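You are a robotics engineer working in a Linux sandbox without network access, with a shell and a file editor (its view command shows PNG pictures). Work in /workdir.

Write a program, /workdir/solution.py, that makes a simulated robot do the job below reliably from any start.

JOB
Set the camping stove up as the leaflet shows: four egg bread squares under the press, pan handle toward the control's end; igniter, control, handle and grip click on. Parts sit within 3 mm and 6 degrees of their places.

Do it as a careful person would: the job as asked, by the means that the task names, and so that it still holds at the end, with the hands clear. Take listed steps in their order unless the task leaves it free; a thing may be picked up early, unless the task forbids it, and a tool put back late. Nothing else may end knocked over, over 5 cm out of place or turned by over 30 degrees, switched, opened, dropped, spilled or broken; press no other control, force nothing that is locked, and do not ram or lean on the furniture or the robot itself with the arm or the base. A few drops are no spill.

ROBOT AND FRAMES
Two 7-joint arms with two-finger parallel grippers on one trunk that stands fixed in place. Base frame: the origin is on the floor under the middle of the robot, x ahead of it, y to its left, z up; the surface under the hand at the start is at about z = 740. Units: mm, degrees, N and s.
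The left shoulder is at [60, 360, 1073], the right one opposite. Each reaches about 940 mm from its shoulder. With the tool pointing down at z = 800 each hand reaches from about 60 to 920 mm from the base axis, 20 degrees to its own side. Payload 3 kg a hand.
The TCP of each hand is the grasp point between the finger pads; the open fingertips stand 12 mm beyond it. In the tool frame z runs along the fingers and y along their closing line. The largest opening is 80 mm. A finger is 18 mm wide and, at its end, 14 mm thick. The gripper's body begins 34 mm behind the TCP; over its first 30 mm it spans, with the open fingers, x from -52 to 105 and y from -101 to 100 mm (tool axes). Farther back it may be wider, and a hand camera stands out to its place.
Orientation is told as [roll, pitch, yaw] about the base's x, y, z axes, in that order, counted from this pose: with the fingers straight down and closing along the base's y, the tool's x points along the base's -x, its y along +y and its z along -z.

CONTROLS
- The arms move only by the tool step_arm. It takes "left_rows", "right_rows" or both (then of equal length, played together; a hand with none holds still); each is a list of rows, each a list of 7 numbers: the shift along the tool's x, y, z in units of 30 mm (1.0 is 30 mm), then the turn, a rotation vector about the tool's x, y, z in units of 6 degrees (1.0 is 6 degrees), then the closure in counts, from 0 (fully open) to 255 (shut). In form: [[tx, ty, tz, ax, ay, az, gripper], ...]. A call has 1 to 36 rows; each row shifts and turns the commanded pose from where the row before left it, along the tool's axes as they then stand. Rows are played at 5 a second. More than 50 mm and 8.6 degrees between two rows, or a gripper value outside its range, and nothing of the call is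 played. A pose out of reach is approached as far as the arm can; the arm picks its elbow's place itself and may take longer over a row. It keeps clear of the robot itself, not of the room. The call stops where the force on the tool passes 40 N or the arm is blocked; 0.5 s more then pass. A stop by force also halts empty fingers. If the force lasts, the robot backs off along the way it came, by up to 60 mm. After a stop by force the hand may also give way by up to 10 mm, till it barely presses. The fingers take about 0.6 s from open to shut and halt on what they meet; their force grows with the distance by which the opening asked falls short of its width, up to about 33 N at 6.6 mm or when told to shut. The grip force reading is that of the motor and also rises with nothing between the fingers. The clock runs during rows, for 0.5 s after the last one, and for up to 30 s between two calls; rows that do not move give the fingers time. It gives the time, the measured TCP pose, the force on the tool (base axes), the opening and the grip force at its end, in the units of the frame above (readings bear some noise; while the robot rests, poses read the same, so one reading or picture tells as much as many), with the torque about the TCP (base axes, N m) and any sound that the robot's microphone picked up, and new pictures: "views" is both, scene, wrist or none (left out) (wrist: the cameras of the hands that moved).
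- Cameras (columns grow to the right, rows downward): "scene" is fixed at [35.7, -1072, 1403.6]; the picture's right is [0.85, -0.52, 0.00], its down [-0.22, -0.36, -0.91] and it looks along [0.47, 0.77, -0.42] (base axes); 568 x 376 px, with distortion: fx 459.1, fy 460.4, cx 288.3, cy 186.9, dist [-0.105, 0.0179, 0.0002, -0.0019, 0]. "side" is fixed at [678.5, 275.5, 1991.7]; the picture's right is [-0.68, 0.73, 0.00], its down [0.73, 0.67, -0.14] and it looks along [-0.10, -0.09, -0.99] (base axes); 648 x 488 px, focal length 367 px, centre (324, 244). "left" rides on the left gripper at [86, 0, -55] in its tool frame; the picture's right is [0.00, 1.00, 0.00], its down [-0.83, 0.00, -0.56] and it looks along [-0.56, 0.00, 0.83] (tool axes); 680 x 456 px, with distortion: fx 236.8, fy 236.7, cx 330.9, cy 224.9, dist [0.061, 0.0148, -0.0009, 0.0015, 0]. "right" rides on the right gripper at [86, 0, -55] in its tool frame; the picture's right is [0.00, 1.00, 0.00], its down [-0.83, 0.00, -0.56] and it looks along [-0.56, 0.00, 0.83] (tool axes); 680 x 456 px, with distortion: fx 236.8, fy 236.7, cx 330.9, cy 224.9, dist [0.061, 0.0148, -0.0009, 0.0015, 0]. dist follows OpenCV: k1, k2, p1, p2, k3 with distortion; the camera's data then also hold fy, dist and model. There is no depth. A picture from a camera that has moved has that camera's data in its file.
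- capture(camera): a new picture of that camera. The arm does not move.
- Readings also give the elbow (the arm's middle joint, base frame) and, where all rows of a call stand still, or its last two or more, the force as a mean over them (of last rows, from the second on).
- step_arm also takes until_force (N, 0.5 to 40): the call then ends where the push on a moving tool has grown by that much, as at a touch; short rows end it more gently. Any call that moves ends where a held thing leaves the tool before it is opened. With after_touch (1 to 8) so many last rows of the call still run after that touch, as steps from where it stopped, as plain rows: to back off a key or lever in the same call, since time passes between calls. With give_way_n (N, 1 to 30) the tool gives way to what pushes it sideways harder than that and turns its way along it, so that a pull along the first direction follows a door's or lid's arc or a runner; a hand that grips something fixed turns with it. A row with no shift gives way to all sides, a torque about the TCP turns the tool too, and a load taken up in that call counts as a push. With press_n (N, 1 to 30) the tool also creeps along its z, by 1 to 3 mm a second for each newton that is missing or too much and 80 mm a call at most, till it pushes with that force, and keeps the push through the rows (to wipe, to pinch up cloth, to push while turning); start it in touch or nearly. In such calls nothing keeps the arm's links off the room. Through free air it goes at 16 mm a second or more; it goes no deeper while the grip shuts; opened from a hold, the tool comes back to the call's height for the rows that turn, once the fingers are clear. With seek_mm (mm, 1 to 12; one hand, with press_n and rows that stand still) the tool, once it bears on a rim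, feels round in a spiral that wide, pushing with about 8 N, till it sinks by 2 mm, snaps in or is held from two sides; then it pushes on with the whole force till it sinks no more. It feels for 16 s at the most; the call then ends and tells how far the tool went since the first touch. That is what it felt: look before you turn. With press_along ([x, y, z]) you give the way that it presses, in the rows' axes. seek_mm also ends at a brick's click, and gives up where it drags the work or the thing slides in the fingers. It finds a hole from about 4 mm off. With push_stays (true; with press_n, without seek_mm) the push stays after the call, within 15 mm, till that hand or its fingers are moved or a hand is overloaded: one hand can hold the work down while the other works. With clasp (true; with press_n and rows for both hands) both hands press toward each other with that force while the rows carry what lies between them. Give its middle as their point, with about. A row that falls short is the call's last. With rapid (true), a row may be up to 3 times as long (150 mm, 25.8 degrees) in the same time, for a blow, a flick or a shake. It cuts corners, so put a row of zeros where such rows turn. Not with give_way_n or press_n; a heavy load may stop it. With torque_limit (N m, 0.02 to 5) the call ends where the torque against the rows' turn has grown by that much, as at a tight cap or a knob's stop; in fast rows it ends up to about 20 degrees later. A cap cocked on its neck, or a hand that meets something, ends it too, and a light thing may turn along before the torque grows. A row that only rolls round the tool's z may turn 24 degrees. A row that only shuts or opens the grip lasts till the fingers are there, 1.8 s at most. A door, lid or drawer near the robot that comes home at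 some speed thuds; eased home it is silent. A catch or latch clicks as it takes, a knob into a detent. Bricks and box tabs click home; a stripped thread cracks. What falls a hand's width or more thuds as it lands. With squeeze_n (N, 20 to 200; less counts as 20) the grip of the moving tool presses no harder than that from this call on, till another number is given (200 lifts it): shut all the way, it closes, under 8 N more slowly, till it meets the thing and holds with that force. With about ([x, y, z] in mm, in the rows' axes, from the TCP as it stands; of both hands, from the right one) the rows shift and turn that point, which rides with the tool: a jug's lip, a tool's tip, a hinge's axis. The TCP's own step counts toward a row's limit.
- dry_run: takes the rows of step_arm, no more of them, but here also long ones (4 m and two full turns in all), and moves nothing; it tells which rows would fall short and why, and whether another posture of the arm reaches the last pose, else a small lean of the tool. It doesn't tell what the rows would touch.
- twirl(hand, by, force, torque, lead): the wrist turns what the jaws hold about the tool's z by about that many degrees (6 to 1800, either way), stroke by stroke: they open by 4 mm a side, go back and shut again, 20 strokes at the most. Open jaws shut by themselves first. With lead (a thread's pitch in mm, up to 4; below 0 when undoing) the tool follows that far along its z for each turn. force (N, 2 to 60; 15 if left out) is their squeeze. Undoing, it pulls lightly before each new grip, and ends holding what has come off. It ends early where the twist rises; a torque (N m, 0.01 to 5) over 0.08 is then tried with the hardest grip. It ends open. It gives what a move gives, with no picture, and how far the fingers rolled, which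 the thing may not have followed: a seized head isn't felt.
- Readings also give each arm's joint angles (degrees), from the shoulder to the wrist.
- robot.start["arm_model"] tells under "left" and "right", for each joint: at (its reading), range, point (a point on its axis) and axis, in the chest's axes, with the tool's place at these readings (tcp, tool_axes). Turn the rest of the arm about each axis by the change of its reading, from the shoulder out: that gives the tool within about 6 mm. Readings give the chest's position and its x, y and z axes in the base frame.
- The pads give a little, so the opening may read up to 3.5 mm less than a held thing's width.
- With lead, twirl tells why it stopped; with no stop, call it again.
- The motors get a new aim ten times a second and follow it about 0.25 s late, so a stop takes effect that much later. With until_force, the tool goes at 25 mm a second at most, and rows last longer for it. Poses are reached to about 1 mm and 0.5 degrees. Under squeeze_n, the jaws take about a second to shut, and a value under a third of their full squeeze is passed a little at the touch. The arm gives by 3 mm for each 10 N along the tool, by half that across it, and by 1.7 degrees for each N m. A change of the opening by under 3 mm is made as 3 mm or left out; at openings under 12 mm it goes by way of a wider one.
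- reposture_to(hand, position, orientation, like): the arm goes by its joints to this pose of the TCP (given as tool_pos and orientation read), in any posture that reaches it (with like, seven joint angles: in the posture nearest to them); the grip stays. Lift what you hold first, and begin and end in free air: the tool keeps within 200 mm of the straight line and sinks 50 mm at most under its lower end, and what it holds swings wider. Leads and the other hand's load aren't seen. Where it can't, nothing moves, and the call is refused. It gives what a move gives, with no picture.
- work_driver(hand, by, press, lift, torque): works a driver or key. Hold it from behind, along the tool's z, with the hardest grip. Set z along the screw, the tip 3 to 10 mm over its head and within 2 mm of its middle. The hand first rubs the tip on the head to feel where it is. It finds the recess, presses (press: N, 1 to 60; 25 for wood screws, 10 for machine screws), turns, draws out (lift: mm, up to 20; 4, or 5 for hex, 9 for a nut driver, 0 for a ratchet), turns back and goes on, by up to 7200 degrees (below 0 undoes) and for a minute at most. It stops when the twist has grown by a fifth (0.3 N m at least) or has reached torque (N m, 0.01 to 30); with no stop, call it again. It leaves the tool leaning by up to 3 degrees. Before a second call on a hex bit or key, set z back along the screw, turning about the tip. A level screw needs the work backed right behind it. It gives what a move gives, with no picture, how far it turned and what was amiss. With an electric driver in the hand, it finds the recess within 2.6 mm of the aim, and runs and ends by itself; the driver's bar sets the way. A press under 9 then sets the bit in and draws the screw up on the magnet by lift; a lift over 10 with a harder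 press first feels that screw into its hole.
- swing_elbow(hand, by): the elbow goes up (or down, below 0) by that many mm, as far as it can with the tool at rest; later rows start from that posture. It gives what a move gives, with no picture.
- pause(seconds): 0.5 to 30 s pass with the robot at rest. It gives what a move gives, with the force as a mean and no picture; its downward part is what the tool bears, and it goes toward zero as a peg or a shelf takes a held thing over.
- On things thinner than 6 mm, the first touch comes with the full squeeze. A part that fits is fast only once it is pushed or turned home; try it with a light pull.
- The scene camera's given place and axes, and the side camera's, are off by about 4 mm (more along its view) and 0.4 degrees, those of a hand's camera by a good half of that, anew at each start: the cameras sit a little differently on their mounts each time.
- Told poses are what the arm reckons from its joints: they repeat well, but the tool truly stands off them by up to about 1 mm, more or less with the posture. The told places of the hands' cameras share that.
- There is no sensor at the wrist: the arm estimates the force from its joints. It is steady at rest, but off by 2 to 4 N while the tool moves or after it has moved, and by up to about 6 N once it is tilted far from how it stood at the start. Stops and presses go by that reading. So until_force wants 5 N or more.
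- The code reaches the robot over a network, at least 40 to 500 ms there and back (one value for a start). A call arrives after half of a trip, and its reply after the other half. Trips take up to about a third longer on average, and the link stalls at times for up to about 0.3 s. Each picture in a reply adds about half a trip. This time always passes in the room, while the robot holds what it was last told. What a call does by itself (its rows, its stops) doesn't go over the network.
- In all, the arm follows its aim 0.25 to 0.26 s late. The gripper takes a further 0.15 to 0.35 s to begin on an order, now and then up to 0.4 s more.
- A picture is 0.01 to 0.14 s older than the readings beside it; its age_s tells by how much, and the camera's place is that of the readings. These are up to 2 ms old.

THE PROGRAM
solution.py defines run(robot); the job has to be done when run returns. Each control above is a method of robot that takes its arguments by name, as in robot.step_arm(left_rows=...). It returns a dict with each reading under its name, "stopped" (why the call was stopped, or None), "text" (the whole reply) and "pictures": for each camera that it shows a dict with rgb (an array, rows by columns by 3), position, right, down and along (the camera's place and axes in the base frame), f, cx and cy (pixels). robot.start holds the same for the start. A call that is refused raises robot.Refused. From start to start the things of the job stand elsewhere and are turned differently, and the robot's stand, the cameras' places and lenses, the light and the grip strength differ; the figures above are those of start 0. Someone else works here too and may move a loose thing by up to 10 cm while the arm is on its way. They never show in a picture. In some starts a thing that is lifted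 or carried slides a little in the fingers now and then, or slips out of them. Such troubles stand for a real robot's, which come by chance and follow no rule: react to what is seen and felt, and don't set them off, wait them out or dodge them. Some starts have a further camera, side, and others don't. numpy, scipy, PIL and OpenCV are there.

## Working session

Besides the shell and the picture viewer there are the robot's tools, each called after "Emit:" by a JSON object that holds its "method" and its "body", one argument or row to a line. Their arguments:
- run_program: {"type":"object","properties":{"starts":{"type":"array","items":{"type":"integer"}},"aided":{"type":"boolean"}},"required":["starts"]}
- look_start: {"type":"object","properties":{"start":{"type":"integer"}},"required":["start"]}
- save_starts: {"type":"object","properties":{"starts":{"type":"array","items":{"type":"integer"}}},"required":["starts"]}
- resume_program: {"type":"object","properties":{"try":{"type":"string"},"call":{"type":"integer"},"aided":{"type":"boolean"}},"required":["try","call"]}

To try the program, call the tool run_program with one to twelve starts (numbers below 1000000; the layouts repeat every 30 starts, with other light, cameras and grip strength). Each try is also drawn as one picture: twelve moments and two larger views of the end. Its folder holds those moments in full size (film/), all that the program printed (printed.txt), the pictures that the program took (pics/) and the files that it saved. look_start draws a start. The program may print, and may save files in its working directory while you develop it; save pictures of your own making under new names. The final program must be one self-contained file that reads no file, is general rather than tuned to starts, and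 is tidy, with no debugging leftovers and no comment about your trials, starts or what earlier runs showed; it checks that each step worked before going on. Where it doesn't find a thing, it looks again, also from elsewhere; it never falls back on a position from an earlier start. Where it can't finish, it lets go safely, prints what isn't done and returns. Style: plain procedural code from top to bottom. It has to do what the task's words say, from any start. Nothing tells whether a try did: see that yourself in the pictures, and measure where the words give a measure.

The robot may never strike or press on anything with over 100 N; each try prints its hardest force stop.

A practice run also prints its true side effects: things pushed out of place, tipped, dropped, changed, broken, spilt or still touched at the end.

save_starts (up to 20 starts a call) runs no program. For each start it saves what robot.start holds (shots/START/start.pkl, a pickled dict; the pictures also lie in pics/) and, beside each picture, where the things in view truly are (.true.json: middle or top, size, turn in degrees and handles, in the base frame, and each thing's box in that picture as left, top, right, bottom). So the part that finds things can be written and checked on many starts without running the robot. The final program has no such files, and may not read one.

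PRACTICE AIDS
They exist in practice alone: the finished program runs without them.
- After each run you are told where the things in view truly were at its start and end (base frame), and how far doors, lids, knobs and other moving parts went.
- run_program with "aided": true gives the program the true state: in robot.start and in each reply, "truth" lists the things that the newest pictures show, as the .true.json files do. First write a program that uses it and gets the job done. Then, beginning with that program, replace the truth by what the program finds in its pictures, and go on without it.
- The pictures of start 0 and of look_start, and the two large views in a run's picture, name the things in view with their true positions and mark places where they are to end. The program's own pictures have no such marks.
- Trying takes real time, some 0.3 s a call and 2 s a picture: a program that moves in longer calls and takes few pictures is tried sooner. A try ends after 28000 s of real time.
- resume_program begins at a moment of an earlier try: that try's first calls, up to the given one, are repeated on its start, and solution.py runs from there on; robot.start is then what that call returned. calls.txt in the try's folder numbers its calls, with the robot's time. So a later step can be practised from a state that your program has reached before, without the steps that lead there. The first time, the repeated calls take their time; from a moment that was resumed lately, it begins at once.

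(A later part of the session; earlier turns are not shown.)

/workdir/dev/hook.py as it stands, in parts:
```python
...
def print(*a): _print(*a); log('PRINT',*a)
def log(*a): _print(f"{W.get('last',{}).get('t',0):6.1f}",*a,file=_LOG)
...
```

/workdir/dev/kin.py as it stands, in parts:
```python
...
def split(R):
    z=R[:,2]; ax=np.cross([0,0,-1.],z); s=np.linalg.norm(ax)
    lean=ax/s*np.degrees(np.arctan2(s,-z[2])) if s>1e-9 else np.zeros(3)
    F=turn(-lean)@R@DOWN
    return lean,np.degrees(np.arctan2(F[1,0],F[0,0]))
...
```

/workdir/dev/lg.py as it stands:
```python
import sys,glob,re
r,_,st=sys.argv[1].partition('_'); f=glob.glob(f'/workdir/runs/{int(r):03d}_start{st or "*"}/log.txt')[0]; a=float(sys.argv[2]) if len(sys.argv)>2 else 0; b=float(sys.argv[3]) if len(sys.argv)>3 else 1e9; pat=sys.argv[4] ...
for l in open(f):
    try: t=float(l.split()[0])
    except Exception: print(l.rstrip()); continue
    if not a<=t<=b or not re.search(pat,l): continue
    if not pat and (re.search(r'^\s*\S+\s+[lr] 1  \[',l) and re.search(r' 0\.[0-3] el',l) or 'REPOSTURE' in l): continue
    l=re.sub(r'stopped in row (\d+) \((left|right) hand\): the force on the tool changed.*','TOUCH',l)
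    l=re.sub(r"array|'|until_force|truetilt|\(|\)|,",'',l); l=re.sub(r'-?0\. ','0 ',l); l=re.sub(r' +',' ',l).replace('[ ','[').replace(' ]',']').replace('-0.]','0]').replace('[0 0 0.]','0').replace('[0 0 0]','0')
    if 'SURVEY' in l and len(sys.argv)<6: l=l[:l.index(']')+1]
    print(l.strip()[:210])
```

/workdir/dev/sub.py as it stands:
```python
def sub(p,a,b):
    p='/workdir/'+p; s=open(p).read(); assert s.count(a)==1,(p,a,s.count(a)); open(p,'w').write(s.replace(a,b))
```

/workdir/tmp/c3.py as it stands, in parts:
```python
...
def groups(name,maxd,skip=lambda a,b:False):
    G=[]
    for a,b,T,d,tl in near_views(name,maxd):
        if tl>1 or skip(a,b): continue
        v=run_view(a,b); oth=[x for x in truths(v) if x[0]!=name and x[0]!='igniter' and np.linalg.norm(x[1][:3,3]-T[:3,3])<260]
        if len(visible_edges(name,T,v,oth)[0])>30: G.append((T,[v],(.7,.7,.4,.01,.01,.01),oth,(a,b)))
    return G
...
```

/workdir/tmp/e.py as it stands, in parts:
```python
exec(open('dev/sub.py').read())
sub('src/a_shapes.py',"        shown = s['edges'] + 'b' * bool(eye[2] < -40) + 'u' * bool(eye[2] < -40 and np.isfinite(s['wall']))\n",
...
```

```bash
cd /workdir; for s in 36 42 32 39; do echo == $s; python3 dev/lg.py 043_$s 0 2000 'PRINT|DRAWN|OVERSHOT|LAID|SURVEY|MISFIT (pan|press)|END' | cut -c1-190; done
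```

```text
== 36
34.9 SURVEY missing []
234.3 PRINT making way: the other hand cannot take it over
291.8 SURVEY missing []
475.1 PRINT ring: it is no longer in the hand
514.2 SURVEY missing []
722.3 MISFIT pan 0.1 0.9 0.4
803.0 MISFIT pan -0.6 2.6 0.5
842.4 MISFIT pan 1.1 -0.6 0.1
885.2 OVERSHOT bread 1 [-2.6 0.6] np.float640.3322381757793096
901.0 DRAWN bread 1 [-1.1 0.6] np.float640.27407165237502795 | err [-0.3 -0.6] z -0.1 yaw 0.7 0
944.1 OVERSHOT bread 2 [-3.4 -0.8] np.float64-0.014035705834544387
960.3 DRAWN bread 2 [-0.3 0.4] np.float64-0.11687840118739246 | err [-0.5 -0.3] z -0.1 yaw 0.3 0
1008.1 OVERSHOT bread 3 [-0.9 -2.7] np.float64-0.4625578438513642
1023.4 DRAWN bread 3 [-0.5 -0.1] np.float64-0.30678256735767206 | err [-0.8 -0.1] z -0.1 yaw 0.1 0
1079.1 OVERSHOT bread 4 [-0.3 3.3] np.float640.5895106555213943
1094.5 DRAWN bread 4 [0.6 0.3] np.float640.2515111922377571 | err [0.6 -0.1] z -0.1 yaw -0.3 0
1100.0 MISFIT pan 0.4 0.0 0.3
1142.8 MISFIT press 0.8 -0.4 0.4
1189.7 MISFIT press 0.5 0.5 0.3
1198.9 PRINT The stove is set up.
1198.9 END real 1698 cpu 88
1198.9 PRINT TRUE MISFIT bowl 1.0 base 0.3 ring 0.3 cover 1.3 stand 1.1/0 pan 0.9/1 bread 0.4/0 bread 1.0/0 bread 0.3/0 bread 1.0/1 press 0.7/1 igniter 0.7 control 0.2/0 handle 0.4/1 grip 0.
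== 42
31.0 SURVEY missing []
255.4 LAID handle view 25 [[402.0 -64.0 752.0] 0.0 90 [739.0 764.0]]
255.4 PRINT making way: experiment: laid on its side
294.9 SURVEY missing []
370.8 PRINT base: it is no longer in the hand
415.7 SURVEY missing []
666.1 MISFIT pan -3.7 2.3 -1.9
707.8 MISFIT pan -0.7 1.1 0.3
780.2 MISFIT pan -1.1 0.8 0.1
809.1 MISFIT pan -0.4 -0.6 -0.2
853.0 OVERSHOT bread 1 [-2.6 1.2] np.float640.13272504747743596
880.6 DRAWN bread 1 [-0.5 0.6] np.float640.09153894150395558 | err [0.5 0.2] z -0.1 yaw 0.5 0
939.8 OVERSHOT bread 2 [1.3 2.6] np.float64-0.19728261549330028
967.0 DRAWN bread 2 [-0.2 0.5] np.float640.880294897541944 | err [-0.6 0.5] z -0.1 yaw 0.3 0
1032.9 OVERSHOT bread 3 [-0.7 -2.7] np.float640.048588459694343555
1047.2 DRAWN bread 3 [-0.6 0] np.float64-0.3794216945294693 | err [0.5 0.3] z -0.1 yaw 0.1 0
1110.8 OVERSHOT bread 4 [2.5 -1.2] np.float640.012186225711971588
1138.0 DRAWN bread 4 [-0.3 0.1] np.float64-0.8461965615115616 | err [-0.5 1.7] z -0.1 yaw -0.4 0
1144.1 MISFIT pan -0.8 0.4 -0.2
1178.1 MISFIT press -0.2 0.8 0.0
1234.0 MISFIT press 0.5 0.7 -0.1
1242.8 PRINT The stove is set up.
1242.8 END real 1746 cpu 76
1242.8 PRINT TRUE MISFIT bowl 1.4 base 0.0 ring 0.0 cover 1.0 stand 1.0/-0 pan 1.1/0 bread 2.1/-0 bread 1.5/-0 bread 0.8/-0 press 0.0/-0 igniter 0.0 control 0.0/2 handle 0.5/0 grip 0.0
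== 32
35.3 SURVEY missing []
228.6 PRINT making way: the other hand cannot take it over
284.7 SURVEY missing []
568.1 MISFIT pan -0.4 0.3 0.5
661.8 MISFIT pan -1.0 0.5 0.5
724.1 OVERSHOT bread 1 [-3.2 1.1] np.float640.18851836086597018
752.6 DRAWN bread 1 [0 -0.6] np.float64-0.2605508679796458 | err [-0.3 0.3] z -0.1 yaw -0.3 0
811.4 OVERSHOT bread 2 [0.2 3.] np.float64-0.1723628473502572
828.0 DRAWN bread 2 [0.4 0.3] np.float64-0.4355379235973089 | err [-1. -0.4] z -0.1 yaw -0.5 0
874.3 OVERSHOT bread 3 [-0.4 -2.7] np.float64-0.6916217732105281
889.6 DRAWN bread 3 [0.2 -0.6] np.float64-0.41963254305684927 | err [-0.5 -0.3] z -0.1 yaw -0.5 0
958.9 OVERSHOT bread 4 [-0.6 3.8] np.float64-0.33711135355255806
974.6 DRAWN bread 4 [0.2 0.2] np.float64-0.3888165300927824 | err [-0.2 0.3] z -0.1 yaw -0.5 0
980.0 MISFIT pan -0.5 -0.1 0.2
1012.6 MISFIT press -0.2 0.8 0.2
1064.8 MISFIT press -1.0 -0.9 0.4
1073.8 PRINT The stove is set up.
1073.8 END real 1591 cpu 76
1073.8 PRINT TRUE MISFIT bowl 1.3 base 0.5 ring 1.4 cover 0.5 stand 1.3/0 pan 0.8/0 bread 1.3/-0 bread 0.7/-0 bread 0.5/0 bread 1.4/0 press 0.8/0 igniter 0.5 control 1.1/-1 handle 1.1/0 grip
== 39
31.5 SURVEY missing []
177.1 PRINT control: it did not go into its place
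228.6 SURVEY missing []
276.0 PRINT control: it did not go into its place
323.8 SURVEY missing []
458.1 LAID handle view 46 [[403.0 103.0 752.0] -30.0 90 [739.0 764.0]]
458.1 PRINT making way: experiment: laid on its side
494.9 SURVEY missing []
522.9 PRINT making way: the fingers met something on their way down
557.0 SURVEY missing []
583.9 PRINT making way: the fingers met something on their way down
618.6 SURVEY missing []
640.4 PRINT making way: it is no longer where it was
684.8 SURVEY missing []
943.3 MISFIT pan -2.3 -0.4 0.6
965.6 MISFIT pan 0.1 1.4 0.1
1105.3 PRINT handle: it is no longer in the hand
1150.2 SURVEY missing []
1225.5 MISFIT pan 2.2 2.1 0.1
1260.2 MISFIT pan -0.7 2.0 0.3
1282.2 MISFIT pan 0.6 -0.0 0.1
1321.4 OVERSHOT bread 1 [-3. 1.1] np.float640.8942492979239773
1348.1 DRAWN bread 1 [-0.3 0.3] np.float64-0.023751716568824577 | err [-0.6 0.1] z -0.1 yaw 0.3 0
1407.2 OVERSHOT bread 2 [-3.3 -0.3] np.float640.6242083681052151
1421.5 DRAWN bread 2 [-1.1 -0.1] np.float640.2599146310547127 | err [0 -1.] z -0.1 yaw 0.6 0
1474.1 OVERSHOT bread 3 [-0.6 -3.9] np.float640.6262015245900017
1488.7 DRAWN bread 3 [-0.5 -0.4] np.float640.3230186405584874 | err [-0.1 0.3] z -0.1 yaw 0.7 0
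1533.9 OVERSHOT bread 4 [2.7 -1.] np.float640.5879844645235153
1561.5 DRAWN bread 4 [-0.5 -0.1] np.float64-1.270013043834183 | err [0.2 0.4] z -0.1 yaw -0.9 0
1566.5 MISFIT pan -0.4 0.5 0.9
1605.8 MISFIT press -1.0 -0.2 -0.1
1655.4 MISFIT press 0.1 0.2 -0.2
1664.0 PRINT The stove is set up.
1664.0 END real 2182 cpu 147
1664.0 PRINT TRUE MISFIT bowl 0.5 base 1.0 ring 1.0 cover 1.0 stand 1.5/1 pan 1.5/1 bread 1.8/1 bread 1.7/1 bread 3.0/1 bread 1.2/0 press 2.0/1 igniter 0.6 control 0.5/0 handle 2.7/2 grip 2.
```

```bash
cd /workdir; python3 dev/lg.py 043_39 125 180 | cut -c1-220; echo; python3 dev/lg.py 043_39 228 280 | cut -c1-220;  echo; python3 dev/lg.py 043_39 323 375 | cut -c1-220
```

```text
126.4 r 6 {press_n: 10} [598.4 46.7 818.4] F [3.3 -1.7 9.3] gap 13.9 39.6 el39
128.2 r 6 {press_n: 15} [598.3 46.9 818.3] F [2.9 -1.6 14.5] gap 13.9 39.8 el39
130.0 r 6 {press_n: 20} [598.3 46.8 817.2] F [0.1 -0.5 21.1] gap 13.9 39.5 el38 snap
133.4 PLAN control left final c1.3 take [400.6 -108.4 755. 0 5. 0.1] put [581.7 -71.7 814. 5. 0 -90.2]
155.8 fit control v [20] s=0.44 d [0.7 0.2 0] 0 | err [0 -0.2] z 0.0 yaw 0.1 0
159.6 l 8 {: 7} [401.6 -107.8 755.1] F [0.9 -0.3 2.5] gap 50.0 0.0 el28
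161.3 l 1 [401.6 -107.8 755.1] F [0.9 -0.3 2.6] gap 32.6 40.0 el28
162.9 load control prior | err [-0.5 -0.2] z -0.5 yaw 0.2 0 gap 32.6
162.9 fit control v [21] s=0.65 d [0.5 0 -0.1] 0 | err [0 -0.2] z -0.6 yaw 0.2 0
162.9 fit control v [21] s=0.66 d [1.3 0 -0.6] [0 -0.5 0] | err [0.8 -0.2] z -1.1 yaw 0.2 0
168.9 load control prior | err [-0.3 -0.1] z 3.5 yaw -2.3 1 gap 32.5
168.9 fit control v [22] s=0.37 d [0.4 2.1 -0.5] 0 | err [0 2.] z 3.0 yaw -2.3 1
168.9 fit control v [22] s=0.50 d [-0.1 -1.6 -3.8] [-1.2 0 0] | err [-0.4 -1.6] z -0.3 yaw -2.3 1
168.9 fit stove v [22] s=0.57 d [0 1.2 0] [0 0 0.1] | err [-0.1 0.6] z 0.0 yaw -0.1 0
172.8 l 9 {: 6} [581.9 -71.4 818.2] F [0.7 -0.1 2.1] gap 32.5 39.0 el46 TOUCH
177.1 l 3 {press_n: 12 seek_mm: 5} [579.4 -70.3 818.3] F [1.8 0.4 2.2] gap 32.5 39.1 el46 stopped in row 3 left hand: it sank and bears again or is held from two sides; the commanded pose is now th
177.1 PRINT control: it did not go into its place

228.6 SURVEY missing []
228.6 PLAN control left final c1.2 take [399.2 -103.3 755. 0.4 5. -4.1] put [579.6 -69.8 814. 5. -0.1 -90.8]
253.7 fit control v [30] s=0.44 d [1. -0.5 0] 0 | err [-0.1 0.3] z 0.0 yaw 0.9 0
257.5 l 8 {: 7} [400.1 -104.0 754.9] F [0.2 0.2 2.2] gap 50.0 0.0 el29
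259.2 l 1 [400.1 -104.0 755.0] F [0.2 0.2 2.3] gap 32.6 40.2 el29
260.8 load control prior | err [0.2 0.1] z -0.3 yaw 0.4 0 gap 32.6
260.8 fit control v [31] s=0.70 d [0.4 -0.1 -0.1] 0 | err [0.7 0] z -0.4 yaw 0.4 0
260.8 fit control v [31] s=0.70 d [1.3 -0.2 -0.6] [0 -0.6 0] | err [1.5 -0.1] z -0.9 yaw 0.4 0
266.6 load control prior | err [-0.3 -0.7] z 5.2 yaw -1.1 5 gap 32.3
266.6 fit control v [32] s=0.35 d [-0.1 1.8 -0.2] 0 | err [-0.4 1.2] z 5.0 yaw -1.1 5
266.6 fit control v [32] s=0.50 d [-0.1 0.1 -4.4] [4.2 -0.1 0] | err [-0.4 -0.5] z 0.8 yaw -1.1 5
266.6 fit stove v [32] s=0.56 d [0.2 0.3 0] [0 0 0.1] | err [0 0.9] z 0.0 yaw 0.3 0
270.4 l 9 {: 6} [579.8 -71.2 819.2] F [0.7 -2.8 1.7] gap 32.3 40.9 el46 TOUCH
276.0 l 3 {press_n: 12 seek_mm: 5} [580.2 -70.9 818.9] F [-0.1 -1.2 2.2] gap 32.4 39.9 el47 stopped in row 3 left hand: it sank and bears again or is held from two sides; the commanded pose is now th
276.0 PRINT control: it did not go into its place

323.8 SURVEY missing []
323.8 PLAN control left final c1.3 take [398.5 -104.2 755. 4.6 2. -65.9] put [579.7 -69.5 814. 2.4 -4.4 -150.8]
349.8 fit control v [40] s=0.49 d [0.3 0.3 0] 0 | err [-0.3 0.3] z 0.0 yaw 0.1 0
353.8 l 9 {: 7} [398.1 -104.2 754.7] F [0.8 -1.1 2.3] gap 50.0 0.0 el17
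355.4 l 1 [398.2 -104.2 754.8] F [0.8 -1.1 2.2] gap 33.0 40.2 el17
357.1 load control prior | err [0.5 -0.1] z -0.1 yaw 0.9 0 gap 33.0
357.1 fit control v [41] s=0.67 d [0 -0.3 -0.1] 0 | err [0.5 -0.4] z -0.2 yaw 0.9 0
357.1 fit control v [41] s=0.68 d [0.5 -1.5 -0.9] [-1. -0.5 0] | err [1.1 -1.6] z -1.0 yaw 0.9 0
362.8 load control prior | err [-0.2 0.2] z 0.1 yaw -0.7 0 gap 33.0
362.8 fit control v [42] s=0.60 d [-0.3 -0.1 -0.1] 0 | err [-0.5 0.1] z -0.0 yaw -0.7 0
362.8 fit control v [42] s=0.61 d [-1.2 -0.6 -0.8] [-0.4 0.7 0] | err [-1.4 -0.4] z -0.7 yaw -0.7 0
362.8 fit stove v [42] s=0.54 d 0 [0 0 0.2] | err [0.2 0.8] z 0.0 yaw 0.4 0
366.7 l 8 {: 6} [580.0 -70.2 814.5] F [1.2 1.0 1.9] gap 33.0 40.7 el42 TOUCH
368.5 l 6 {press_n: 10} [579.9 -70.3 814.3] F [1.2 1.8 10.4] gap 33.0 39.9 el42
370.3 l 6 {press_n: 15} [579.9 -70.3 814.2] F [1.2 2.6 15.5] gap 33.0 39.9 el41
372.1 l 6 {press_n: 20} [579.4 -70.0 813.2] F [-0.1 3.6 19.4] gap 33.0 39.5 el42 snap
```

```bash
cd /workdir; python3 dev/lg.py 042_18 135 190 | cut -c1-220; echo; python3 dev/lg.py 042_18 255 320 | cut -c1-220; grep -l 'did not go into' runs/03[4-9]*/printed.txt runs/04*/printed.txt | xargs grep -H 'did not go into'
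```

```text
137.9 PLAN control right final c3.0 take [814.6 -2.9 756.4 5.4 -19.2 195.8] put [643. -50 815.4 -18. -8.6 115.5]
164.3 fit control v [15] s=0.45 d [0.6 -0.3 0] 0 | err [0.1 0.1] z 0.0 yaw -1.2 0
169.5 r 9 {: 7} [814.8 -3.0 755.6] F [1.0 -0.7 -2.1] gap 49.8 0.0 el15
171.6 r 1 [814.8 -3.0 755.6] F [1.2 -0.6 -2.2] gap 33.1 33.1 el15
173.6 load control prior | err [2. 0.] z 1.5 yaw -1.3 0 gap 33.0
173.6 fit control v [16] s=0.62 d [-0.5 -0.1 -0.7] 0 | err [1.5 -0.1] z 0.8 yaw -1.3 0
173.6 fit control v [16] s=0.65 d [-2. -0.6 -2.7] [-0.3 0.8 0] | err [0 -0.6] z -1.2 yaw -1.3 0
180.9 load control prior | err [0.7 -1.1] z 3.0 yaw 0.8 0 gap 33.0
180.9 fit control v [17] s=0.66 d [-0.1 0.6 -0.8] 0 | err [0.7 -0.6] z 2.2 yaw 0.8 0
180.9 fit control v [17] s=0.67 d [-0.8 1.8 -2.5] [0.8 0.4 0] | err [0 0.7] z 0.5 yaw 0.8 0
180.9 fit stove v [17] s=0.63 d [-0.4 -0.7 0] 0 | err [0.2 0.1] z 0.0 yaw 0.5 0
185.2 r 8 {: 6} [642.4 -50.3 827.4] F [-0.4 -0.2 -0.8] gap 33.0 32.9 el45 TOUCH
188.6 r 3 {press_n: 12 seek_mm: 5} [642.5 -51.4 818.1] F [0.0 -1.7 1.3] gap 33.0 32.6 el45 stopped in row 3 right hand: it sank and bears again or is held from two sides; the commanded pose is now t
188.6 PRINT control: it did not go into its place

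255.2 SURVEY missing []
255.2 PLAN control right final c3.1 take [814. -2.7 756.4 7.2 -18.7 201.2] put [641.9 -51.2 815.4 -18.1 -8.5 115.2]
283.8 fit control v [25] s=0.46 d [0.7 0.8 0] 0 | err [0.6 0.5] z 0.0 yaw 2.2 0
288.9 r 9 {: 7} [814.9 -2.3 756.3] F [1.8 -0.9 -1.6] gap 49.9 0.1 el13
290.9 r 1 [814.9 -2.3 756.4] F [1.7 -0.9 -1.6] gap 33.1 33.0 el13
292.9 load control prior | err [1.3 0] z -0.4 yaw -0.2 0 gap 33.1
292.9 fit control v [26] s=0.70 d [-1.1 -0.3 -0.1] 0 | err [0.1 -0.3] z -0.5 yaw -0.2 0
292.9 fit control v [26] s=0.70 d [-1.4 -0.4 -0.3] [-0.1 0.4 0] | err [-0.1 -0.4] z -0.7 yaw -0.2 0
300.1 load control prior | err [1.5 -2.7] z 3.2 yaw -1.3 2 gap 33.0
300.1 fit control v [27] s=0.51 d [-0.8 1.8 -0.2] 0 | err [0.7 -0.9] z 3.0 yaw -1.3 2
300.1 fit control v [27] s=0.68 d [-1.2 2.6 -2.6] [-1.4 -0.7 0] | err [0.3 -0.1] z 0.6 yaw -1.3 2
300.1 fit stove v [27] s=0.64 d [0.1 0.2 0] [0 0 0.2] | err [-0.2 0.2] z 0.0 yaw 0.5 0
305.2 r 8 {: 6} [643.8 -53.7 818.8] F [0.4 -0.8 -1.2] gap 33.0 33.4 el53 TOUCH
307.3 r 6 {press_n: 10} [643.9 -53.3 818.5] F [-0.4 -0.7 10.0] gap 33.0 33.4 el53
309.4 r 6 {press_n: 15} [644.0 -53.1 818.3] F [-0.9 -2.3 15.7] gap 33.0 33.4 el53
311.5 r 6 {press_n: 20} [643.6 -53.7 817.3] F [-3.3 -5.4 21.1] gap 33.0 32.7 el53 snap
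315.4 PLAN handle left layover c33.0 take [459.3 -127.1 761.5 12.3 -4.3 -176.6] put [440.7 356.2 761.5 -7.9 10.3 -30]
runs/042_start18/printed.txt:control: it did not go into its place
runs/043_start39/printed.txt:control: it did not go into its place
runs/043_start39/printed.txt:control: it did not go into its place
```

```bash
cd /workdir; cat > tmp/sl.py <<'E'
import re,glob,numpy as np,collections
num=r'[-+]?\d+\.?\d*'
def err(l):
    m=re.search(r'err \[\s*(%s)\s+(%s)\s*\] z (%s)'%(num,num,num),l)
    return np.array([float(x) for x in m.groups()]) if m else None
R=[]
for f in sorted(glob.glob('runs/03[2-9]*/log.txt')+glob.glob('runs/04*/log.txt')):
    L=open(f).read().split('\n')
    for i,l in enumerate(L):
        m=re.search(r'load (\w+)( \d)? prior',l)
        if m and 'fit' in L[i+1] and 'fit' in L[i+2]:
            e0,e1,e2=err(l),err(L[i+1]),err(L[i+2])
            if e0 is None or e2 is None: continue
            s1,s2=(float(re.search(r's=(\S+)',x).group(1)) for x in L[i+1:i+3])
            tt=float(re.search(r'truetilt (\S+)',l).group(1))
            R.append((m.group(1),s1,s2,np.linalg.norm(e0),np.linalg.norm(e2),tt,f[5:-8],l[:6],e0,e2))
print(len(R))
for n in sorted({r[0] for r in R}):
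    rs=[r for r in R if r[0]==n and r[3]<25 and r[5]<12]
    print(n,len(rs))
    for lo,hi in((0.04,0.07),(0.07,0.1),(0.1,0.151),(0.151,1)):
        q=[r for r in rs if lo<=r[2]-r[1]<hi]
        if q: print('   gain',lo,len(q),' '.join(f'{r[3]:.1f}>{r[4]:.1f}' for r in q[:16]))
    q=[r for r in rs if r[2]-r[1]<0.04 and r[3]>3.2]
    if q: print('   missed',len(q),' '.join(f'{r[3]:.1f}>{r[4]:.1f}({r[1]:.2f})' for r in q[:12]))
E
python3 tmp/sl.py
```

```text
1150
base 60
   gain 0.04 1 0.8>1.3
bowl 57
   missed 12 5.6>3.1(0.56) 4.7>1.8(0.54) 4.4>1.6(0.50) 3.5>1.4(0.49) 4.3>1.0(0.54) 3.7>0.9(0.72) 4.5>2.0(0.71) 4.3>0.8(0.72) 4.0>2.1(0.72) 4.5>2.1(0.73) 3.8>2.9(0.57) 5.2>2.7(0.72)
bread 270
   gain 0.04 20 1.4>1.0 0.8>1.5 0.4>0.4 2.3>1.2 0.8>0.7 1.1>0.7 1.8>2.0 0.9>1.4 1.5>1.1 1.4>1.2 0.7>0.4 1.4>2.1 1.7>2.0 0.4>1.8 1.1>1.0 1.2>0.6
   gain 0.07 10 2.4>1.3 1.5>1.2 0.7>2.1 0.6>1.3 1.0>15.3 1.9>2.1 2.0>1.8 0.7>0.8 0.4>2.4 0.7>4.8
   gain 0.1 4 2.8>2.0 4.2>2.3 1.7>0.9 2.6>0.5
   gain 0.151 7 4.9>1.7 3.8>0.8 6.2>1.4 4.5>0.6 5.9>0.9 2.8>0.8 7.6>0.7
control 64
   gain 0.1 2 3.5>1.7 5.3>1.0
   gain 0.151 2 2.8>0.9 4.4>0.7
   missed 1 3.3>0.9(0.66)
cover 62
   gain 0.04 4 1.0>1.5 1.3>1.2 0.5>7.3 0.9>1.1
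   gain 0.07 1 2.7>1.9
   gain 0.151 2 2.4>0.3 7.2>0.3
grip 58
   gain 0.04 1 1.7>2.3
   gain 0.1 2 1.9>1.4 0.8>1.3
handle 128
   gain 0.04 9 3.9>10.0 0.4>4.2 0.7>6.7 1.0>1.4 1.5>2.5 0.6>5.9 0.7>6.5 2.3>1.9 0.9>3.3
   gain 0.07 5 2.4>4.3 0.9>4.1 0.4>4.5 0.4>3.1 0.4>2.8
   gain 0.1 3 3.1>9.9 3.2>4.5 2.2>8.3
   gain 0.151 2 0.9>5.3 0.6>1.4
   missed 6 4.6>6.0(0.55) 4.8>7.8(0.60) 3.4>1.3(0.48) 3.2>2.6(0.49) 7.1>8.1(0.62) 6.5>7.4(0.62)
igniter 93
   gain 0.04 6 1.0>1.2 0.9>1.3 1.0>10.3 2.2>0.8 1.0>8.7 1.1>8.7
   gain 0.07 4 0.7>7.7 0.4>8.8 0.6>2.1 1.3>11.1
   gain 0.1 4 0.9>11.3 1.1>9.0 0.4>9.1 1.0>7.8
   gain 0.151 5 0.2>8.8 0.8>9.0 2.5>1.2 1.5>11.9 1.0>9.0
pan 59
   gain 0.04 1 2.9>1.5
   missed 12 3.3>3.0(0.55) 3.5>2.6(0.60) 3.7>2.8(0.65) 3.2>6.1(0.61) 3.9>2.0(0.63) 3.9>4.4(0.63) 3.6>3.7(0.66) 4.3>4.5(0.60) 5.1>4.4(0.60) 4.8>3.8(0.59) 5.0>4.4(0.47) 5.0>3.3(0.56)
press 50
   gain 0.151 1 5.9>1.5
   missed 1 3.7>1.7(0.67)
ring 59
   gain 0.04 1 3.5>2.2
stand 58
   gain 0.04 1 11.5>7.6
   missed 3 10.6>7.0(0.61) 8.2>6.5(0.57) 3.5>3.5(0.65)
```

```bash
cd /workdir; cat > tmp/sk.py <<'E'
import re,glob,numpy as np,collections
num=r'[-+]?\d+\.?\d*'
R=collections.defaultdict(list)
for f in sorted(glob.glob('runs/03[2-9]*/log.txt')+glob.glob('runs/04*/log.txt')):
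    L=open(f).read().split('\n'); name=None
    for i,l in enumerate(L):
        m=re.search(r'PLAN (\w+).*final.*put\W+\s*(%s)\s+(%s)\s+(%s)'%(num,num,num),l)
        if m: name=m.group(1); z=float(m.group(4))
        if 'seek_mm' in l:
            p=lambda s: np.array([float(x) for x in re.search(r'\}\s*\[(%s),? (%s),? (%s)\]'%(num,num,num),s).groups()])
            j=i-1
            while 'until_force' not in L[j]: j-=1
            a,b=p(L[j]),p(l)
            R[name].append(f"{a[2]-z:.1f}>{b[2]-z:.1f}(xy{np.hypot(*(b-a)[:2]):.1f})")
for n,v in R.items(): print(n,len(v),' '.join(v))
E
python3 tmp/sk.py; ls -d runs/03[2-9]* runs/04* | wc -l
```

```text
42Traceback (most recent call last):
  File "/workdir/tmp/sk.py", line 14, in <module>
    R[name].append(f"{a[2]-z:.1f}>{b[2]-z:.1f}(xy{np.hypot(*(b-a)[:2]):.1f})")
                           ^
NameError: name 'z' is not defined
```

```bash
cd /workdir; cat >> tmp/sl.py <<'E'
print()
for r in R:
    if r[0] in('igniter','handle') and r[2]-r[1]>0.13 or (r[0] in('igniter','handle','grip','base','ring') and 3.2<r[3]<25 and r[0]!='handle'): print(r)
E
python3 tmp/sl.py | sed -n '/^$/,$p' | cut -c1-220; grep -m2 'PLAN.*final' runs/043_start39/log.txt; grep -m2 'seek_mm' runs/043_start39/log.txt
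```

```text
('igniter', 0.25, 0.3, np.float64(7.718808198161165), np.float64(7.1112586790244094), 90.0, '032_start0', '  60.1', array([-0.2, -0.5,  7.7]), array([ 0. , -0.4,  7.1]))
('igniter', 0.27, 0.26, np.float64(7.301369734508724), np.float64(4.5661800227323495), 90.0, '032_start4', '  69.1', array([-0.1, -0.1,  7.3]), array([ 4. ,  0.1, -2.2]))
('igniter', 0.45, 0.44, np.float64(7.613146524269712), np.float64(7.821764506810467), 90.0, '032_start5', '  64.3', array([0.4, 0.2, 7.6]), array([0.5, 0.3, 7.8]))
('igniter', 0.33, 0.58, np.float64(0.223606797749979), np.float64(8.780660567406077), 0.0, '032_start7', '  80.6', array([ 0.1,  0. , -0.2]), array([ 1.4,  1.7, -8.5]))
('igniter', 0.48, 0.49, np.float64(6.926037828369118), np.float64(6.806614430096654), 90.0, '034_start5', '  68.9', array([-0. , -0.6,  6.9]), array([-0.3, -0. ,  6.8]))
('igniter', 0.33, 0.56, np.float64(0.8366600265340756), np.float64(9.020532135079394), 0.0, '034_start7', '  85.8', array([-0.3, -0.5,  0.6]), array([-2.1, -3.6, -8. ]))
('igniter', 0.39, 0.38, np.float64(7.424284477308235), np.float64(6.951978135753881), 90.0, '034_start8', '  70.5', array([-0.6, -0. ,  7.4]), array([-0.6,  0.6,  6.9]))
('igniter', 0.12, 0.33, np.float64(2.5258661880630178), np.float64(1.1704699910719627), 1.0, '034_start8', ' 135.0', array([-2.5, -0.3, -0.2]), array([0. , 0.4, 1.1]))
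('igniter', 0.11, 0.08, np.float64(7.475961476626268), np.float64(2.9086079144497976), 90.0, '034_start9', '  71.5', array([ 0.8, -0.7,  7.4]), array([ 0.9, -0.6,  2.7]))
('igniter', 0.4, 0.26, np.float64(6.944062211702888), np.float64(9.438749917229506), 90.0, '035_start11', '  92.1', array([0.5, 0.6, 6.9]), array([ 0.5, -2.8,  9. ]))
('igniter', 0.32, 0.5, np.float64(1.5297058540778357), np.float64(11.878131166138889), 0.0, '035_start11', ' 144.5', array([ 0.1,  0.8, -1.3]), array([ -2. ,  -2.2, -11.5]))
('igniter', 0.4, 0.41, np.float64(8.260750571225353), np.float64(6.884765791223402), 89.0, '035_start12', '  79.2', array([-1. ,  0. ,  8.2]), array([-0.4,  1. ,  6.8]))
('igniter', 0.58, 0.59, np.float64(7.018546858146634), np.float64(7.502666192761077), 90.0, '035_start13', '  84.0', array([-0.5,  0.1,  7. ]), array([-0.2, -0. ,  7.5]))
('igniter', 0.67, 0.75, np.float64(7.33621155638249), np.float64(9.016096716428901), 90.0, '035_start14', '  66.6', array([0.2, 0.7, 7.3]), array([ 0.2, -0.5,  9. ]))
('igniter', 0.25, 0.26, np.float64(7.200694410957877), np.float64(6.932532004974806), 90.0, '037_start15', '  62.8', array([ 0.1, -0. ,  7.2]), array([ 0.6, -0.3,  6.9]))
('igniter', 0.34, 0.36, np.float64(7.317786550590281), np.float64(7.52994023880668), 90.0, '037_start15', '  67.4', array([0.1, 0.5, 7.3]), array([0.3, 0.6, 7.5]))
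('igniter', 0.39, 0.44, np.float64(8.324061508662703), np.float64(6.664082832618454), 90.0, '037_start15', ' 106.7', array([-0.6,  0.2,  8.3]), array([-0.9,  0.2,  6.6]))
('igniter', 0.69, 0.7, np.float64(6.941181455631311), np.float64(6.041522986797286), 90.0, '037_start16', '  78.5', array([1.3, 0.5, 6.8]), array([0.7, 0.1, 6. ]))
('igniter', 0.58, 0.6, np.float64(7.0178344238090995), np.float64(6.060528029800704), 90.0, '037_start16', '  83.8', array([0.4, 0.3, 7. ]), array([ 0.8, -0.3,  6. ]))
('igniter', 0.4, 0.4, np.float64(8.122807396460905), np.float64(6.403905058634146), 90.0, '037_start16', ' 107.6', array([ 0.6, -0.1,  8.1]), array([ 0.1, -0.2,  6.4]))
('igniter', 0.3, 0.22, np.float64(8.049844718999243), np.float64(8.200609733428363), 90.0, '037_start17', ' 476.9', array([-0.4, -0.8,  8. ]), array([1.7, 0.6, 8. ]))
('igniter', 0.4, 0.27, np.float64(8.609297300012352), np.float64(19.771444054494353), 90.0, '037_start17', ' 486.6', array([ 0. , -0.4,  8.6]), array([11.7, -1.1, 15.9]))
('igniter', 0.34, 0.39, np.float64(8.907300376657341), np.float64(5.1788029504896205), 90.0, '037_start17', ' 509.7', array([-0.3, -0.2,  8.9]), array([ 0. ,  0.9, -5.1]))
('igniter', 0.4, 0.39, np.float64(7.109149034870488), np.float64(7.058328414008518), 90.0, '037_start5', '  67.4', array([-0.3,  0.2,  7.1]), array([-0.9,  0.1,  7. ]))
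('igniter', 0.46, 0.46, np.float64(6.5038450166036395), np.float64(6.903622237637283), 90.0, '037_start5', '  71.5', array([-0.1, -0.2,  6.5]), array([-0.1, -0.2,  6.9]))
('igniter', 0.38, 0.42, np.float64(8.814760348415605), np.float64(1.4764823060233399), 90.0, '037_start5', '  96.8', array([ 0.1, -0.5,  8.8]), array([ 0.5, -0.7,  1.2]))
('ring', 0.6, 0.74, np.float64(10.504284840006958), np.float64(12.477980605851252), 180.0, '038_start6', ' 165.4', array([-0.3, -0. , 10.5]), array([ 2.5,  4.9, 11.2]))
('base', 0.68, 0.74, np.float64(22.8028506989806), np.float64(32.772854620859626), 180.0, '038_start6', ' 314.4', array([ 0.2, -0.3, 22.8]), array([ 0.3, -6.6, 32.1]))
('handle', 0.31, 0.5, np.float64(0.9486832980505138), np.float64(5.281098370604358), 0.0, '038_start6', ' 484.4', array([-0.9,  0.3, -0. ]), array([ 2.4, -0.2, -4.7]))
('igniter', 0.68, 0.79, np.float64(6.719374970932937), np.float64(7.708436936240706), 90.0, '039_start14', '  54.9', array([-0.1,  0.5,  6.7]), array([-0.3, -0.2,  7.7]))
('igniter', 0.68, 0.73, np.float64(6.938299503480662), np.float64(8.317451532771322), 90.0, '039_start14', '  61.3', array([-0.2,  0.7,  6.9]), array([-0.2, -0.5,  8.3]))
('igniter', 0.37, 0.4, np.float64(8.549853799919621), np.float64(1.61245154965971), 90.0, '039_start14', '  96.1', array([-0.9,  0.2,  8.5]), array([-0. ,  0.2,  1.6]))
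('igniter', 0.31, 0.31, np.float64(7.032069396699666), np.float64(6.807348970047004), 90.0, '039_start15', '  58.5', array([0.6, 0.3, 7. ]), array([ 1.2, -0.1,  6.7]))
('igniter', 0.35, 0.35, np.float64(7.106335201775948), np.float64(7.236711960552251), 90.0, '039_start15', '  63.1', array([ 0.3, -0. ,  7.1]), array([0.7, 0.2, 7.2]))
('igniter', 0.4, 0.39, np.float64(8.607554821202127), np.float64(7.211795892841117), 90.0, '039_start15', ' 102.7', array([-0.3,  0.2,  8.6]), array([-0.4,  0.1,  7.2]))
('igniter', 0.53, 0.56, np.float64(8.509406559801924), np.float64(8.702873088813831), 90.0, '039_start17', '  80.3', array([ 0.4, -1.3,  8.4]), array([ 0.3, -1.3,  8.6]))
('igniter', 0.43, 0.43, np.float64(8.21522975941635), np.float64(8.315647900193948), 90.0, '039_start17', '  85.5', array([-0.3, -0.4,  8.2]), array([-0.1, -0.5,  8.3]))
('igniter', 0.42, 0.46, np.float64(8.805679985100527), np.float64(7.301369734508724), 90.0, '039_start17', ' 102.0', array([-0.3, -0.1,  8.8]), array([ 0.1, -0.1,  7.3]))
('igniter', 0.38, 0.37, np.float64(7.114070564732964), np.float64(6.819090848492928), 90.0, '039_start5', '  62.2', array([0.4, 0.2, 7.1]), array([-0.5,  0.1,  6.8]))
('igniter', 0.46, 0.47, np.float64(7.23118247591637), np.float64(7.435052118176443), 90.0, '039_start5', '  66.3', array([-0.6,  0.3,  7.2]), array([-0.6,  0.4,  7.4]))
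('igniter', 0.34, 0.39, np.float64(8.11788149704096), np.float64(7.217340230306453), 90.0, '039_start5', '  91.7', array([0.2, 0.5, 8.1]), array([0.4, 0.3, 7.2]))
('ring', 0.53, 0.58, np.float64(3.505709628591621), np.float64(2.1840329667841556), 1.0, '040_start12', ' 642.4', array([-0.6,  1.3,  3.2]), array([-1. ,  1.6,  1.1]))
('grip', 0.48, 0.55, np.float64(21.736145012398126), np.float64(19.414942698859555), 74.0, '040_start16', '  81.5', array([-10.6,  -6.3,  17.9]), array([-11.3,  -6.9,  14.2]))
('igniter', 0.68, 0.62, np.float64(6.634003316248794), np.float64(6.006662967072482), 90.0, '040_start16', ' 174.9', array([0.6, 0.3, 6.6]), array([0.2, 0.2, 6. ]))
('igniter', 0.84, 0.83, np.float64(7.111961754677819), np.float64(8.150460109711599), 90.0, '040_start16', ' 181.8', array([-0.4,  0.1,  7.1]), array([-0.9,  0.1,  8.1]))
('igniter', 0.35, 0.37, np.float64(7.9158069708653205), np.float64(1.469693845669907), 90.0, '040_start16', ' 223.7', array([-0.3, -0.4,  7.9]), array([-0.4, -1. , -1. ]))
('grip', 0.5, 0.56, np.float64(22.273302404448245), np.float64(22.502888703453166), 78.0, '040_start16', ' 479.2', array([-10.1,  -7.2,  18.5]), array([-9.9, -6.6, 19.1]))
('handle', 0.34, 0.49, np.float64(3.1192947920964444), np.float64(9.902524930541706), 0.0, '040_start6', ' 919.0', array([-0.8, -0.3,  3. ]), array([-0.2, -0.1, -9.9]))
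('igniter', 0.35, 0.37, np.float64(7.0178344238090995), np.float64(5.68946394662977), 90.0, '041_start18', '  73.6', array([-0.3, -0.4,  7. ]), array([-0.1, -1. ,  5.6]))
('handle', 0.05, 0.22, np.float64(225.36960753393524), np.float64(228.49778992366643), 90.0, '041_start18', ' 610.8', array([ -46.1, -122.3,  183.6]), array([ -44.6, -123.2,  187.2]))
('handle', 0.21, 0.66, np.float64(1.2206555615733703), np.float64(4.624932431938871), 90.0, '041_start18', ' 696.3', array([ 0.2, -0.8,  0.9]), array([ 1.1,  1.3, -4.3]))
('handle', 0.21, 0.63, np.float64(0.5477225575051661), np.float64(5.297169055259611), 90.0, '041_start18', ' 810.9', array([ 0.1, -0.5,  0.2]), array([ 0.9,  1.5, -5. ]))
('handle', 0.28, 0.43, np.float64(16.852596239155556), np.float64(17.004117148502594), 90.0, '041_start18', '1034.1', array([-1.4, 15.4,  6.7]), array([-2.8, 14.9,  7.7]))
('handle', 0.18, 0.32, np.float64(15.55827753962501), np.float64(15.932670836994028), 90.0, '041_start18', '1040.7', array([-13.8,   4.1,   5.9]), array([-12.5,   5.2,   8.4]))
('handle', 0.35, 0.52, np.float64(2.3685438564654024), np.float64(7.136525765384722), 90.0, '041_start18', '1193.6', array([-0.7,  1.6,  1.6]), array([-0.6,  0.4, -7.1]))
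('igniter', 0.79, 0.78, np.float64(6.952697318307479), np.float64(10.014489502715554), 90.0, '041_start19', '  59.5', array([0.8, 0.3, 6.9]), array([-0.5,  2. ,  9.8]))
('igniter', 0.79, 0.74, np.float64(7.294518489934754), np.float64(9.623408959407264), 91.0, '041_start19', '  62.4', array([1.1, 0.4, 7.2]), array([-0.6,  0.3,  9.6]))
('igniter', 0.37, 0.37, np.float64(7.9328431221095), np.float64(7.825599018605541), 90.0, '041_start19', '  98.4', array([-0.6, -0.4,  7.9]), array([-0.6, -0.2,  7.8]))
('igniter', 0.41, 0.37, np.float64(6.83593446428504), np.float64(6.413267497929585), 90.0, '041_start31', '  69.6', array([-0.7,  0. ,  6.8]), array([-0.4,  0.1,  6.4]))
('igniter', 0.38, 0.55, np.float64(0.9797958971132713), np.float64(8.99499861033897), 0.0, '041_start31', '  75.9', array([-0.4, -0.4,  0.8]), array([-2.9, -4.7, -7.1]))
('igniter', 0.24, 0.34, np.float64(6.812488532100439), np.float64(4.850773134253961), 90.0, '041_start33', '  64.0', array([0.1, 0.4, 6.8]), array([-0. ,  0.7,  4.8]))
('igniter', 0.43, 0.42, np.float64(7.211795892841117), np.float64(7.181225522151494), 90.0, '041_start38', '  61.7', array([ 0.4, -0.1,  7.2]), array([ 1. , -0.4,  7.1]))
('igniter', 0.43, 0.43, np.float64(6.920982589199311), np.float64(6.809552114493288), 90.0, '041_start38', '  71.5', array([0.2, 0.5, 6.9]), array([0.2, 1.2, 6.7]))
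('igniter', 0.4, 0.41, np.float64(8.704596486914255), np.float64(7.213875518748574), 90.0, '041_start38', ' 108.3', array([0.2, 0.2, 8.7]), array([ 0.2, -0.4,  7.2]))
('igniter', 0.41, 0.55, np.float64(0.4123105625617661), np.float64(9.144943958275523), 0.0, '041_start38', ' 113.8', array([ 0.4, -0. , -0.1]), array([-0.1, -0.9, -9.1]))
('igniter', 0.3, 0.34, np.float64(7.753063910480811), np.float64(6.1106464469808754), 90.0, '041_start40', '  79.5', array([3.1, 0.3, 7.1]), array([ 0.2, -0.3,  6.1]))
('igniter', 0.21, 0.29, np.float64(8.232253640407345), np.float64(7.634788798650556), 89.0, '041_start40', '  88.2', array([-1.6,  1.1,  8. ]), array([ 0.7, -0.2,  7.6]))
('igniter', 0.37, 0.42, np.float64(10.100495037373168), np.float64(9.001111042532472), 90.0, '041_start40', ' 133.2', array([-0. , -0.1, 10.1]), array([-0.1,  0.1,  9. ]))
('igniter', 0.34, 0.33, np.float64(7.370888684548153), np.float64(6.565059024867941), 90.0, '042_start18', '  72.9', array([ 0.2, -1. ,  7.3]), array([ 0.2, -0.9,  6.5]))
('igniter', 0.75, 0.79, np.float64(6.601514977639602), np.float64(9.45462849613881), 90.0, '042_start19', '  55.4', array([ 0.1, -0.1,  6.6]), array([-1.1,  1.3,  9.3]))
('igniter', 0.76, 0.72, np.float64(7.328028384224504), np.float64(9.989494481704266), 90.0, '042_start19', '  58.3', array([0.5, 0.4, 7.3]), array([-1.3,  0.3,  9.9]))
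('igniter', 0.38, 0.42, np.float64(8.324061508662703), np.float64(1.7088007490635062), 90.0, '042_start19', '  94.7', array([ 0.2, -0.6,  8.3]), array([ 0.2, -1.2,  1.2]))
('igniter', 0.34, 0.35, np.float64(6.911584478250989), np.float64(5.814636704042652), 90.0, '042_start35', '  68.7', array([ 0.4, -0. ,  6.9]), array([-0.4, -0.1,  5.8]))
('igniter', 0.35, 0.34, np.float64(7.0285133563222315), np.float64(6.00416522091123), 90.0, '042_start35', '  80.8', array([ 0.2, -0.6,  7. ]), array([0.2, 0.1, 6. ]))
('igniter', 0.33, 0.37, np.float64(8.721238444166056), np.float64(5.872818744010409), 90.0, '042_start35', ' 177.4', array([ 0.1, -0.6,  8.7]), array([ 0.2, -1.4,  5.7]))
('igniter', 0.37, 0.37, np.float64(7.23118247591637), np.float64(7.344385610791416), 90.0, '042_start38', '  60.3', array([ 0.3, -0.6,  7.2]), array([ 0.4, -0.7,  7.3]))
('igniter', 0.43, 0.43, np.float64(8.217663901620703), np.float64(7.334166619323561), 89.0, '042_start38', '  70.0', array([-0.2,  0.5,  8.2]), array([-0.1,  0.7,  7.3]))
('igniter', 0.38, 0.41, np.float64(8.502940667792526), np.float64(2.2494443758403984), 90.0, '042_start38', ' 107.2', array([0.1, 0.2, 8.5]), array([ 0.1, -1.2, -1.9]))
('igniter', 0.73, 0.75, np.float64(7.105631569396206), np.float64(8.686195945291585), 90.0, '043_start32', '  64.3', array([-0.2,  0.2,  7.1]), array([-1. ,  0.7,  8.6]))
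('igniter', 0.8, 0.78, np.float64(6.938299503480662), np.float64(8.696551040498756), 90.0, '043_start32', '  69.5', array([-0.7, -0.2,  6.9]), array([-1.7, -0.7,  8.5]))
('igniter', 0.38, 0.43, np.float64(8.000624975587845), np.float64(1.835755975068582), 90.0, '043_start32', '  91.8', array([-0. , -0.1,  8. ]), array([ 0.3, -0.2, -1.8]))
('igniter', 0.47, 0.42, np.float64(7.507995737878385), np.float64(7.6072333998635795), 90.0, '043_start36', '  63.1', array([-1.4, -2. ,  7.1]), array([-1.3, -1.7,  7.3]))
('igniter', 0.5, 0.51, np.float64(7.626925986267338), np.float64(6.603029607687671), 90.0, '043_start36', '  74.0', array([-0.2, -2.2,  7.3]), array([-0.2, -0. ,  6.6]))
('igniter', 0.38, 0.34, np.float64(8.20792300158816), np.float64(8.012490249604053), 90.0, '043_start36', ' 128.3', array([0.2, 0.3, 8.2]), array([0.4, 0.2, 8. ]))
('handle', 0.37, 0.53, np.float64(0.5656854249492381), np.float64(1.3892443989449805), 1.0, '043_start36', ' 234.3', array([ 0. , -0.4,  0.4]), array([-0.6, -0.6, -1.1]))
('igniter', 0.21, 0.06, np.float64(7.174259543674176), np.float64(11.169153951844338), 90.0, '043_start39', '  65.8', array([ 0.9, -0.5,  7.1]), array([-3.7,  0.9, 10.5]))
('igniter', 0.12, 0.13, np.float64(6.525335240430181), np.float64(6.00416522091123), 90.0, '043_start39', '  71.9', array([ 0.9, -0.9,  6.4]), array([4.7, 1. , 3.6]))
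('igniter', 0.43, 0.45, np.float64(8.487638069569178), np.float64(1.5132745950421556), 90.0, '043_start39', '  91.5', array([ 0.2, -1.2,  8.4]), array([0. , 0.2, 1.5]))
('handle', 0.41, 0.55, np.float64(3.167017524422623), np.float64(4.4788391353117385), 0.0, '043_start39', '1084.5', array([-2.7, -1.5,  0.7]), array([ 4.2, -1.1, -1.1]))
('igniter', 0.37, 0.37, np.float64(6.721606950722424), np.float64(6.205642593640081), 90.0, '043_start42', '  58.5', array([ 0.2, -0.5,  6.7]), array([ 0.3, -1.1,  6.1]))
('igniter', 0.38, 0.32, np.float64(6.540642170307133), np.float64(8.395832299420945), 90.0, '043_start42', '  67.5', array([0.2, 0.7, 6.5]), array([-1. , -1.5,  8.2]))
('igniter', 0.36, 0.36, np.float64(7.941032678436729), np.float64(7.712976079309465), 90.0, '043_start42', ' 106.2', array([0.4, 0.7, 7.9]), array([0.2, 0.4, 7.7]))
 104.7 PLAN igniter ('right', 'final', 'c2.9', 'take', array([691.8, -66.3, 812.8,  -2.5,   4.3,  29.8]), 'put', array([597.4,  47.6, 817. ,  -2.5,   4.3,  29.8]))
 133.4 PLAN control ('left', 'final', 'c1.3', 'take', array([ 400.6, -108.4,  755. ,   -0. ,    5. ,    0.1]), 'put', array([581.7, -71.7, 814. ,   5. ,  -0. , -90.2]))
 177.1     l 3 {'press_n': 12, 'seek_mm': 5} [579.4, -70.3, 818.3] F [1.8, 0.4, 2.2] gap 32.5 39.1 el46  stopped in row 3 (left hand): it sank and bears again, or is held from two sides; the commanded pose is now th
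 276.0     l 3 {'press_n': 12, 'seek_mm': 5} [580.2, -70.9, 818.9] F [-0.1, -1.2, 2.2] gap 32.4 39.9 el47  stopped in row 3 (left hand): it sank and bears again, or is held from two sides; the commanded pose is now th
```

```bash
cd /workdir; python3 - <<'E'
exec(open('dev/sub.py').read())
sub('tmp/sk.py',r"""put\W+\s*(%s)\s+(%s)\s+(%s)'""",r"""put', array\(\[\s*(%s),\s+(%s),\s+(%s)'""")
E
python3 tmp/sk.py 2>&1 | cut -c1-700
```

```text
  File "/workdir/tmp/sk.py", line 7
    m=re.search(r'PLAN (\w+).*final.*put', array\(\[\s*(%s),\s+(%s),\s+(%s)'%(num,num,num),l)
                                                 ^
SyntaxError: unexpected character after line continuation character
```

```bash
cd /workdir; sed -i "s/put', array/put., array/" tmp/sk.py; python3 tmp/sk.py 2>&1 | cut -c1-700
```

```text
base 5 11.6>-1.1(xy0.1) 12.2>-0.4(xy1.4) 9.9>-1.3(xy0.9) 13.1>-0.7(xy0.9) 11.7>0.0(xy1.0)
pan 1 28.7>16.3(xy4.5)
control 13 8.7>0.3(xy0.4) 8.8>0.6(xy1.6) 8.6>0.6(xy0.3) 9.7>1.1(xy2.6) 9.6>1.2(xy0.6) 10.7>1.4(xy0.9) 8.3>0.1(xy2.1) 9.4>0.8(xy2.0) 9.9>1.2(xy0.1) 6.4>1.4(xy0.6) 4.2>4.3(xy2.7) 5.2>4.9(xy0.5) 10.1>1.9(xy1.5)
igniter 2 9.5>0.7(xy1.9) 10.4>1.1(xy1.1)
bowl 2 12.4>0.8(xy1.7) 13.2>1.3(xy4.7)
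handle 5 9.9>-1.8(xy7.2) 6.2>-3.4(xy5.3) 8.1>-0.7(xy1.9) 8.3>-1.4(xy2.9) 7.8>-1.9(xy1.0)
press 1 32.3>20.3(xy5.7)
```

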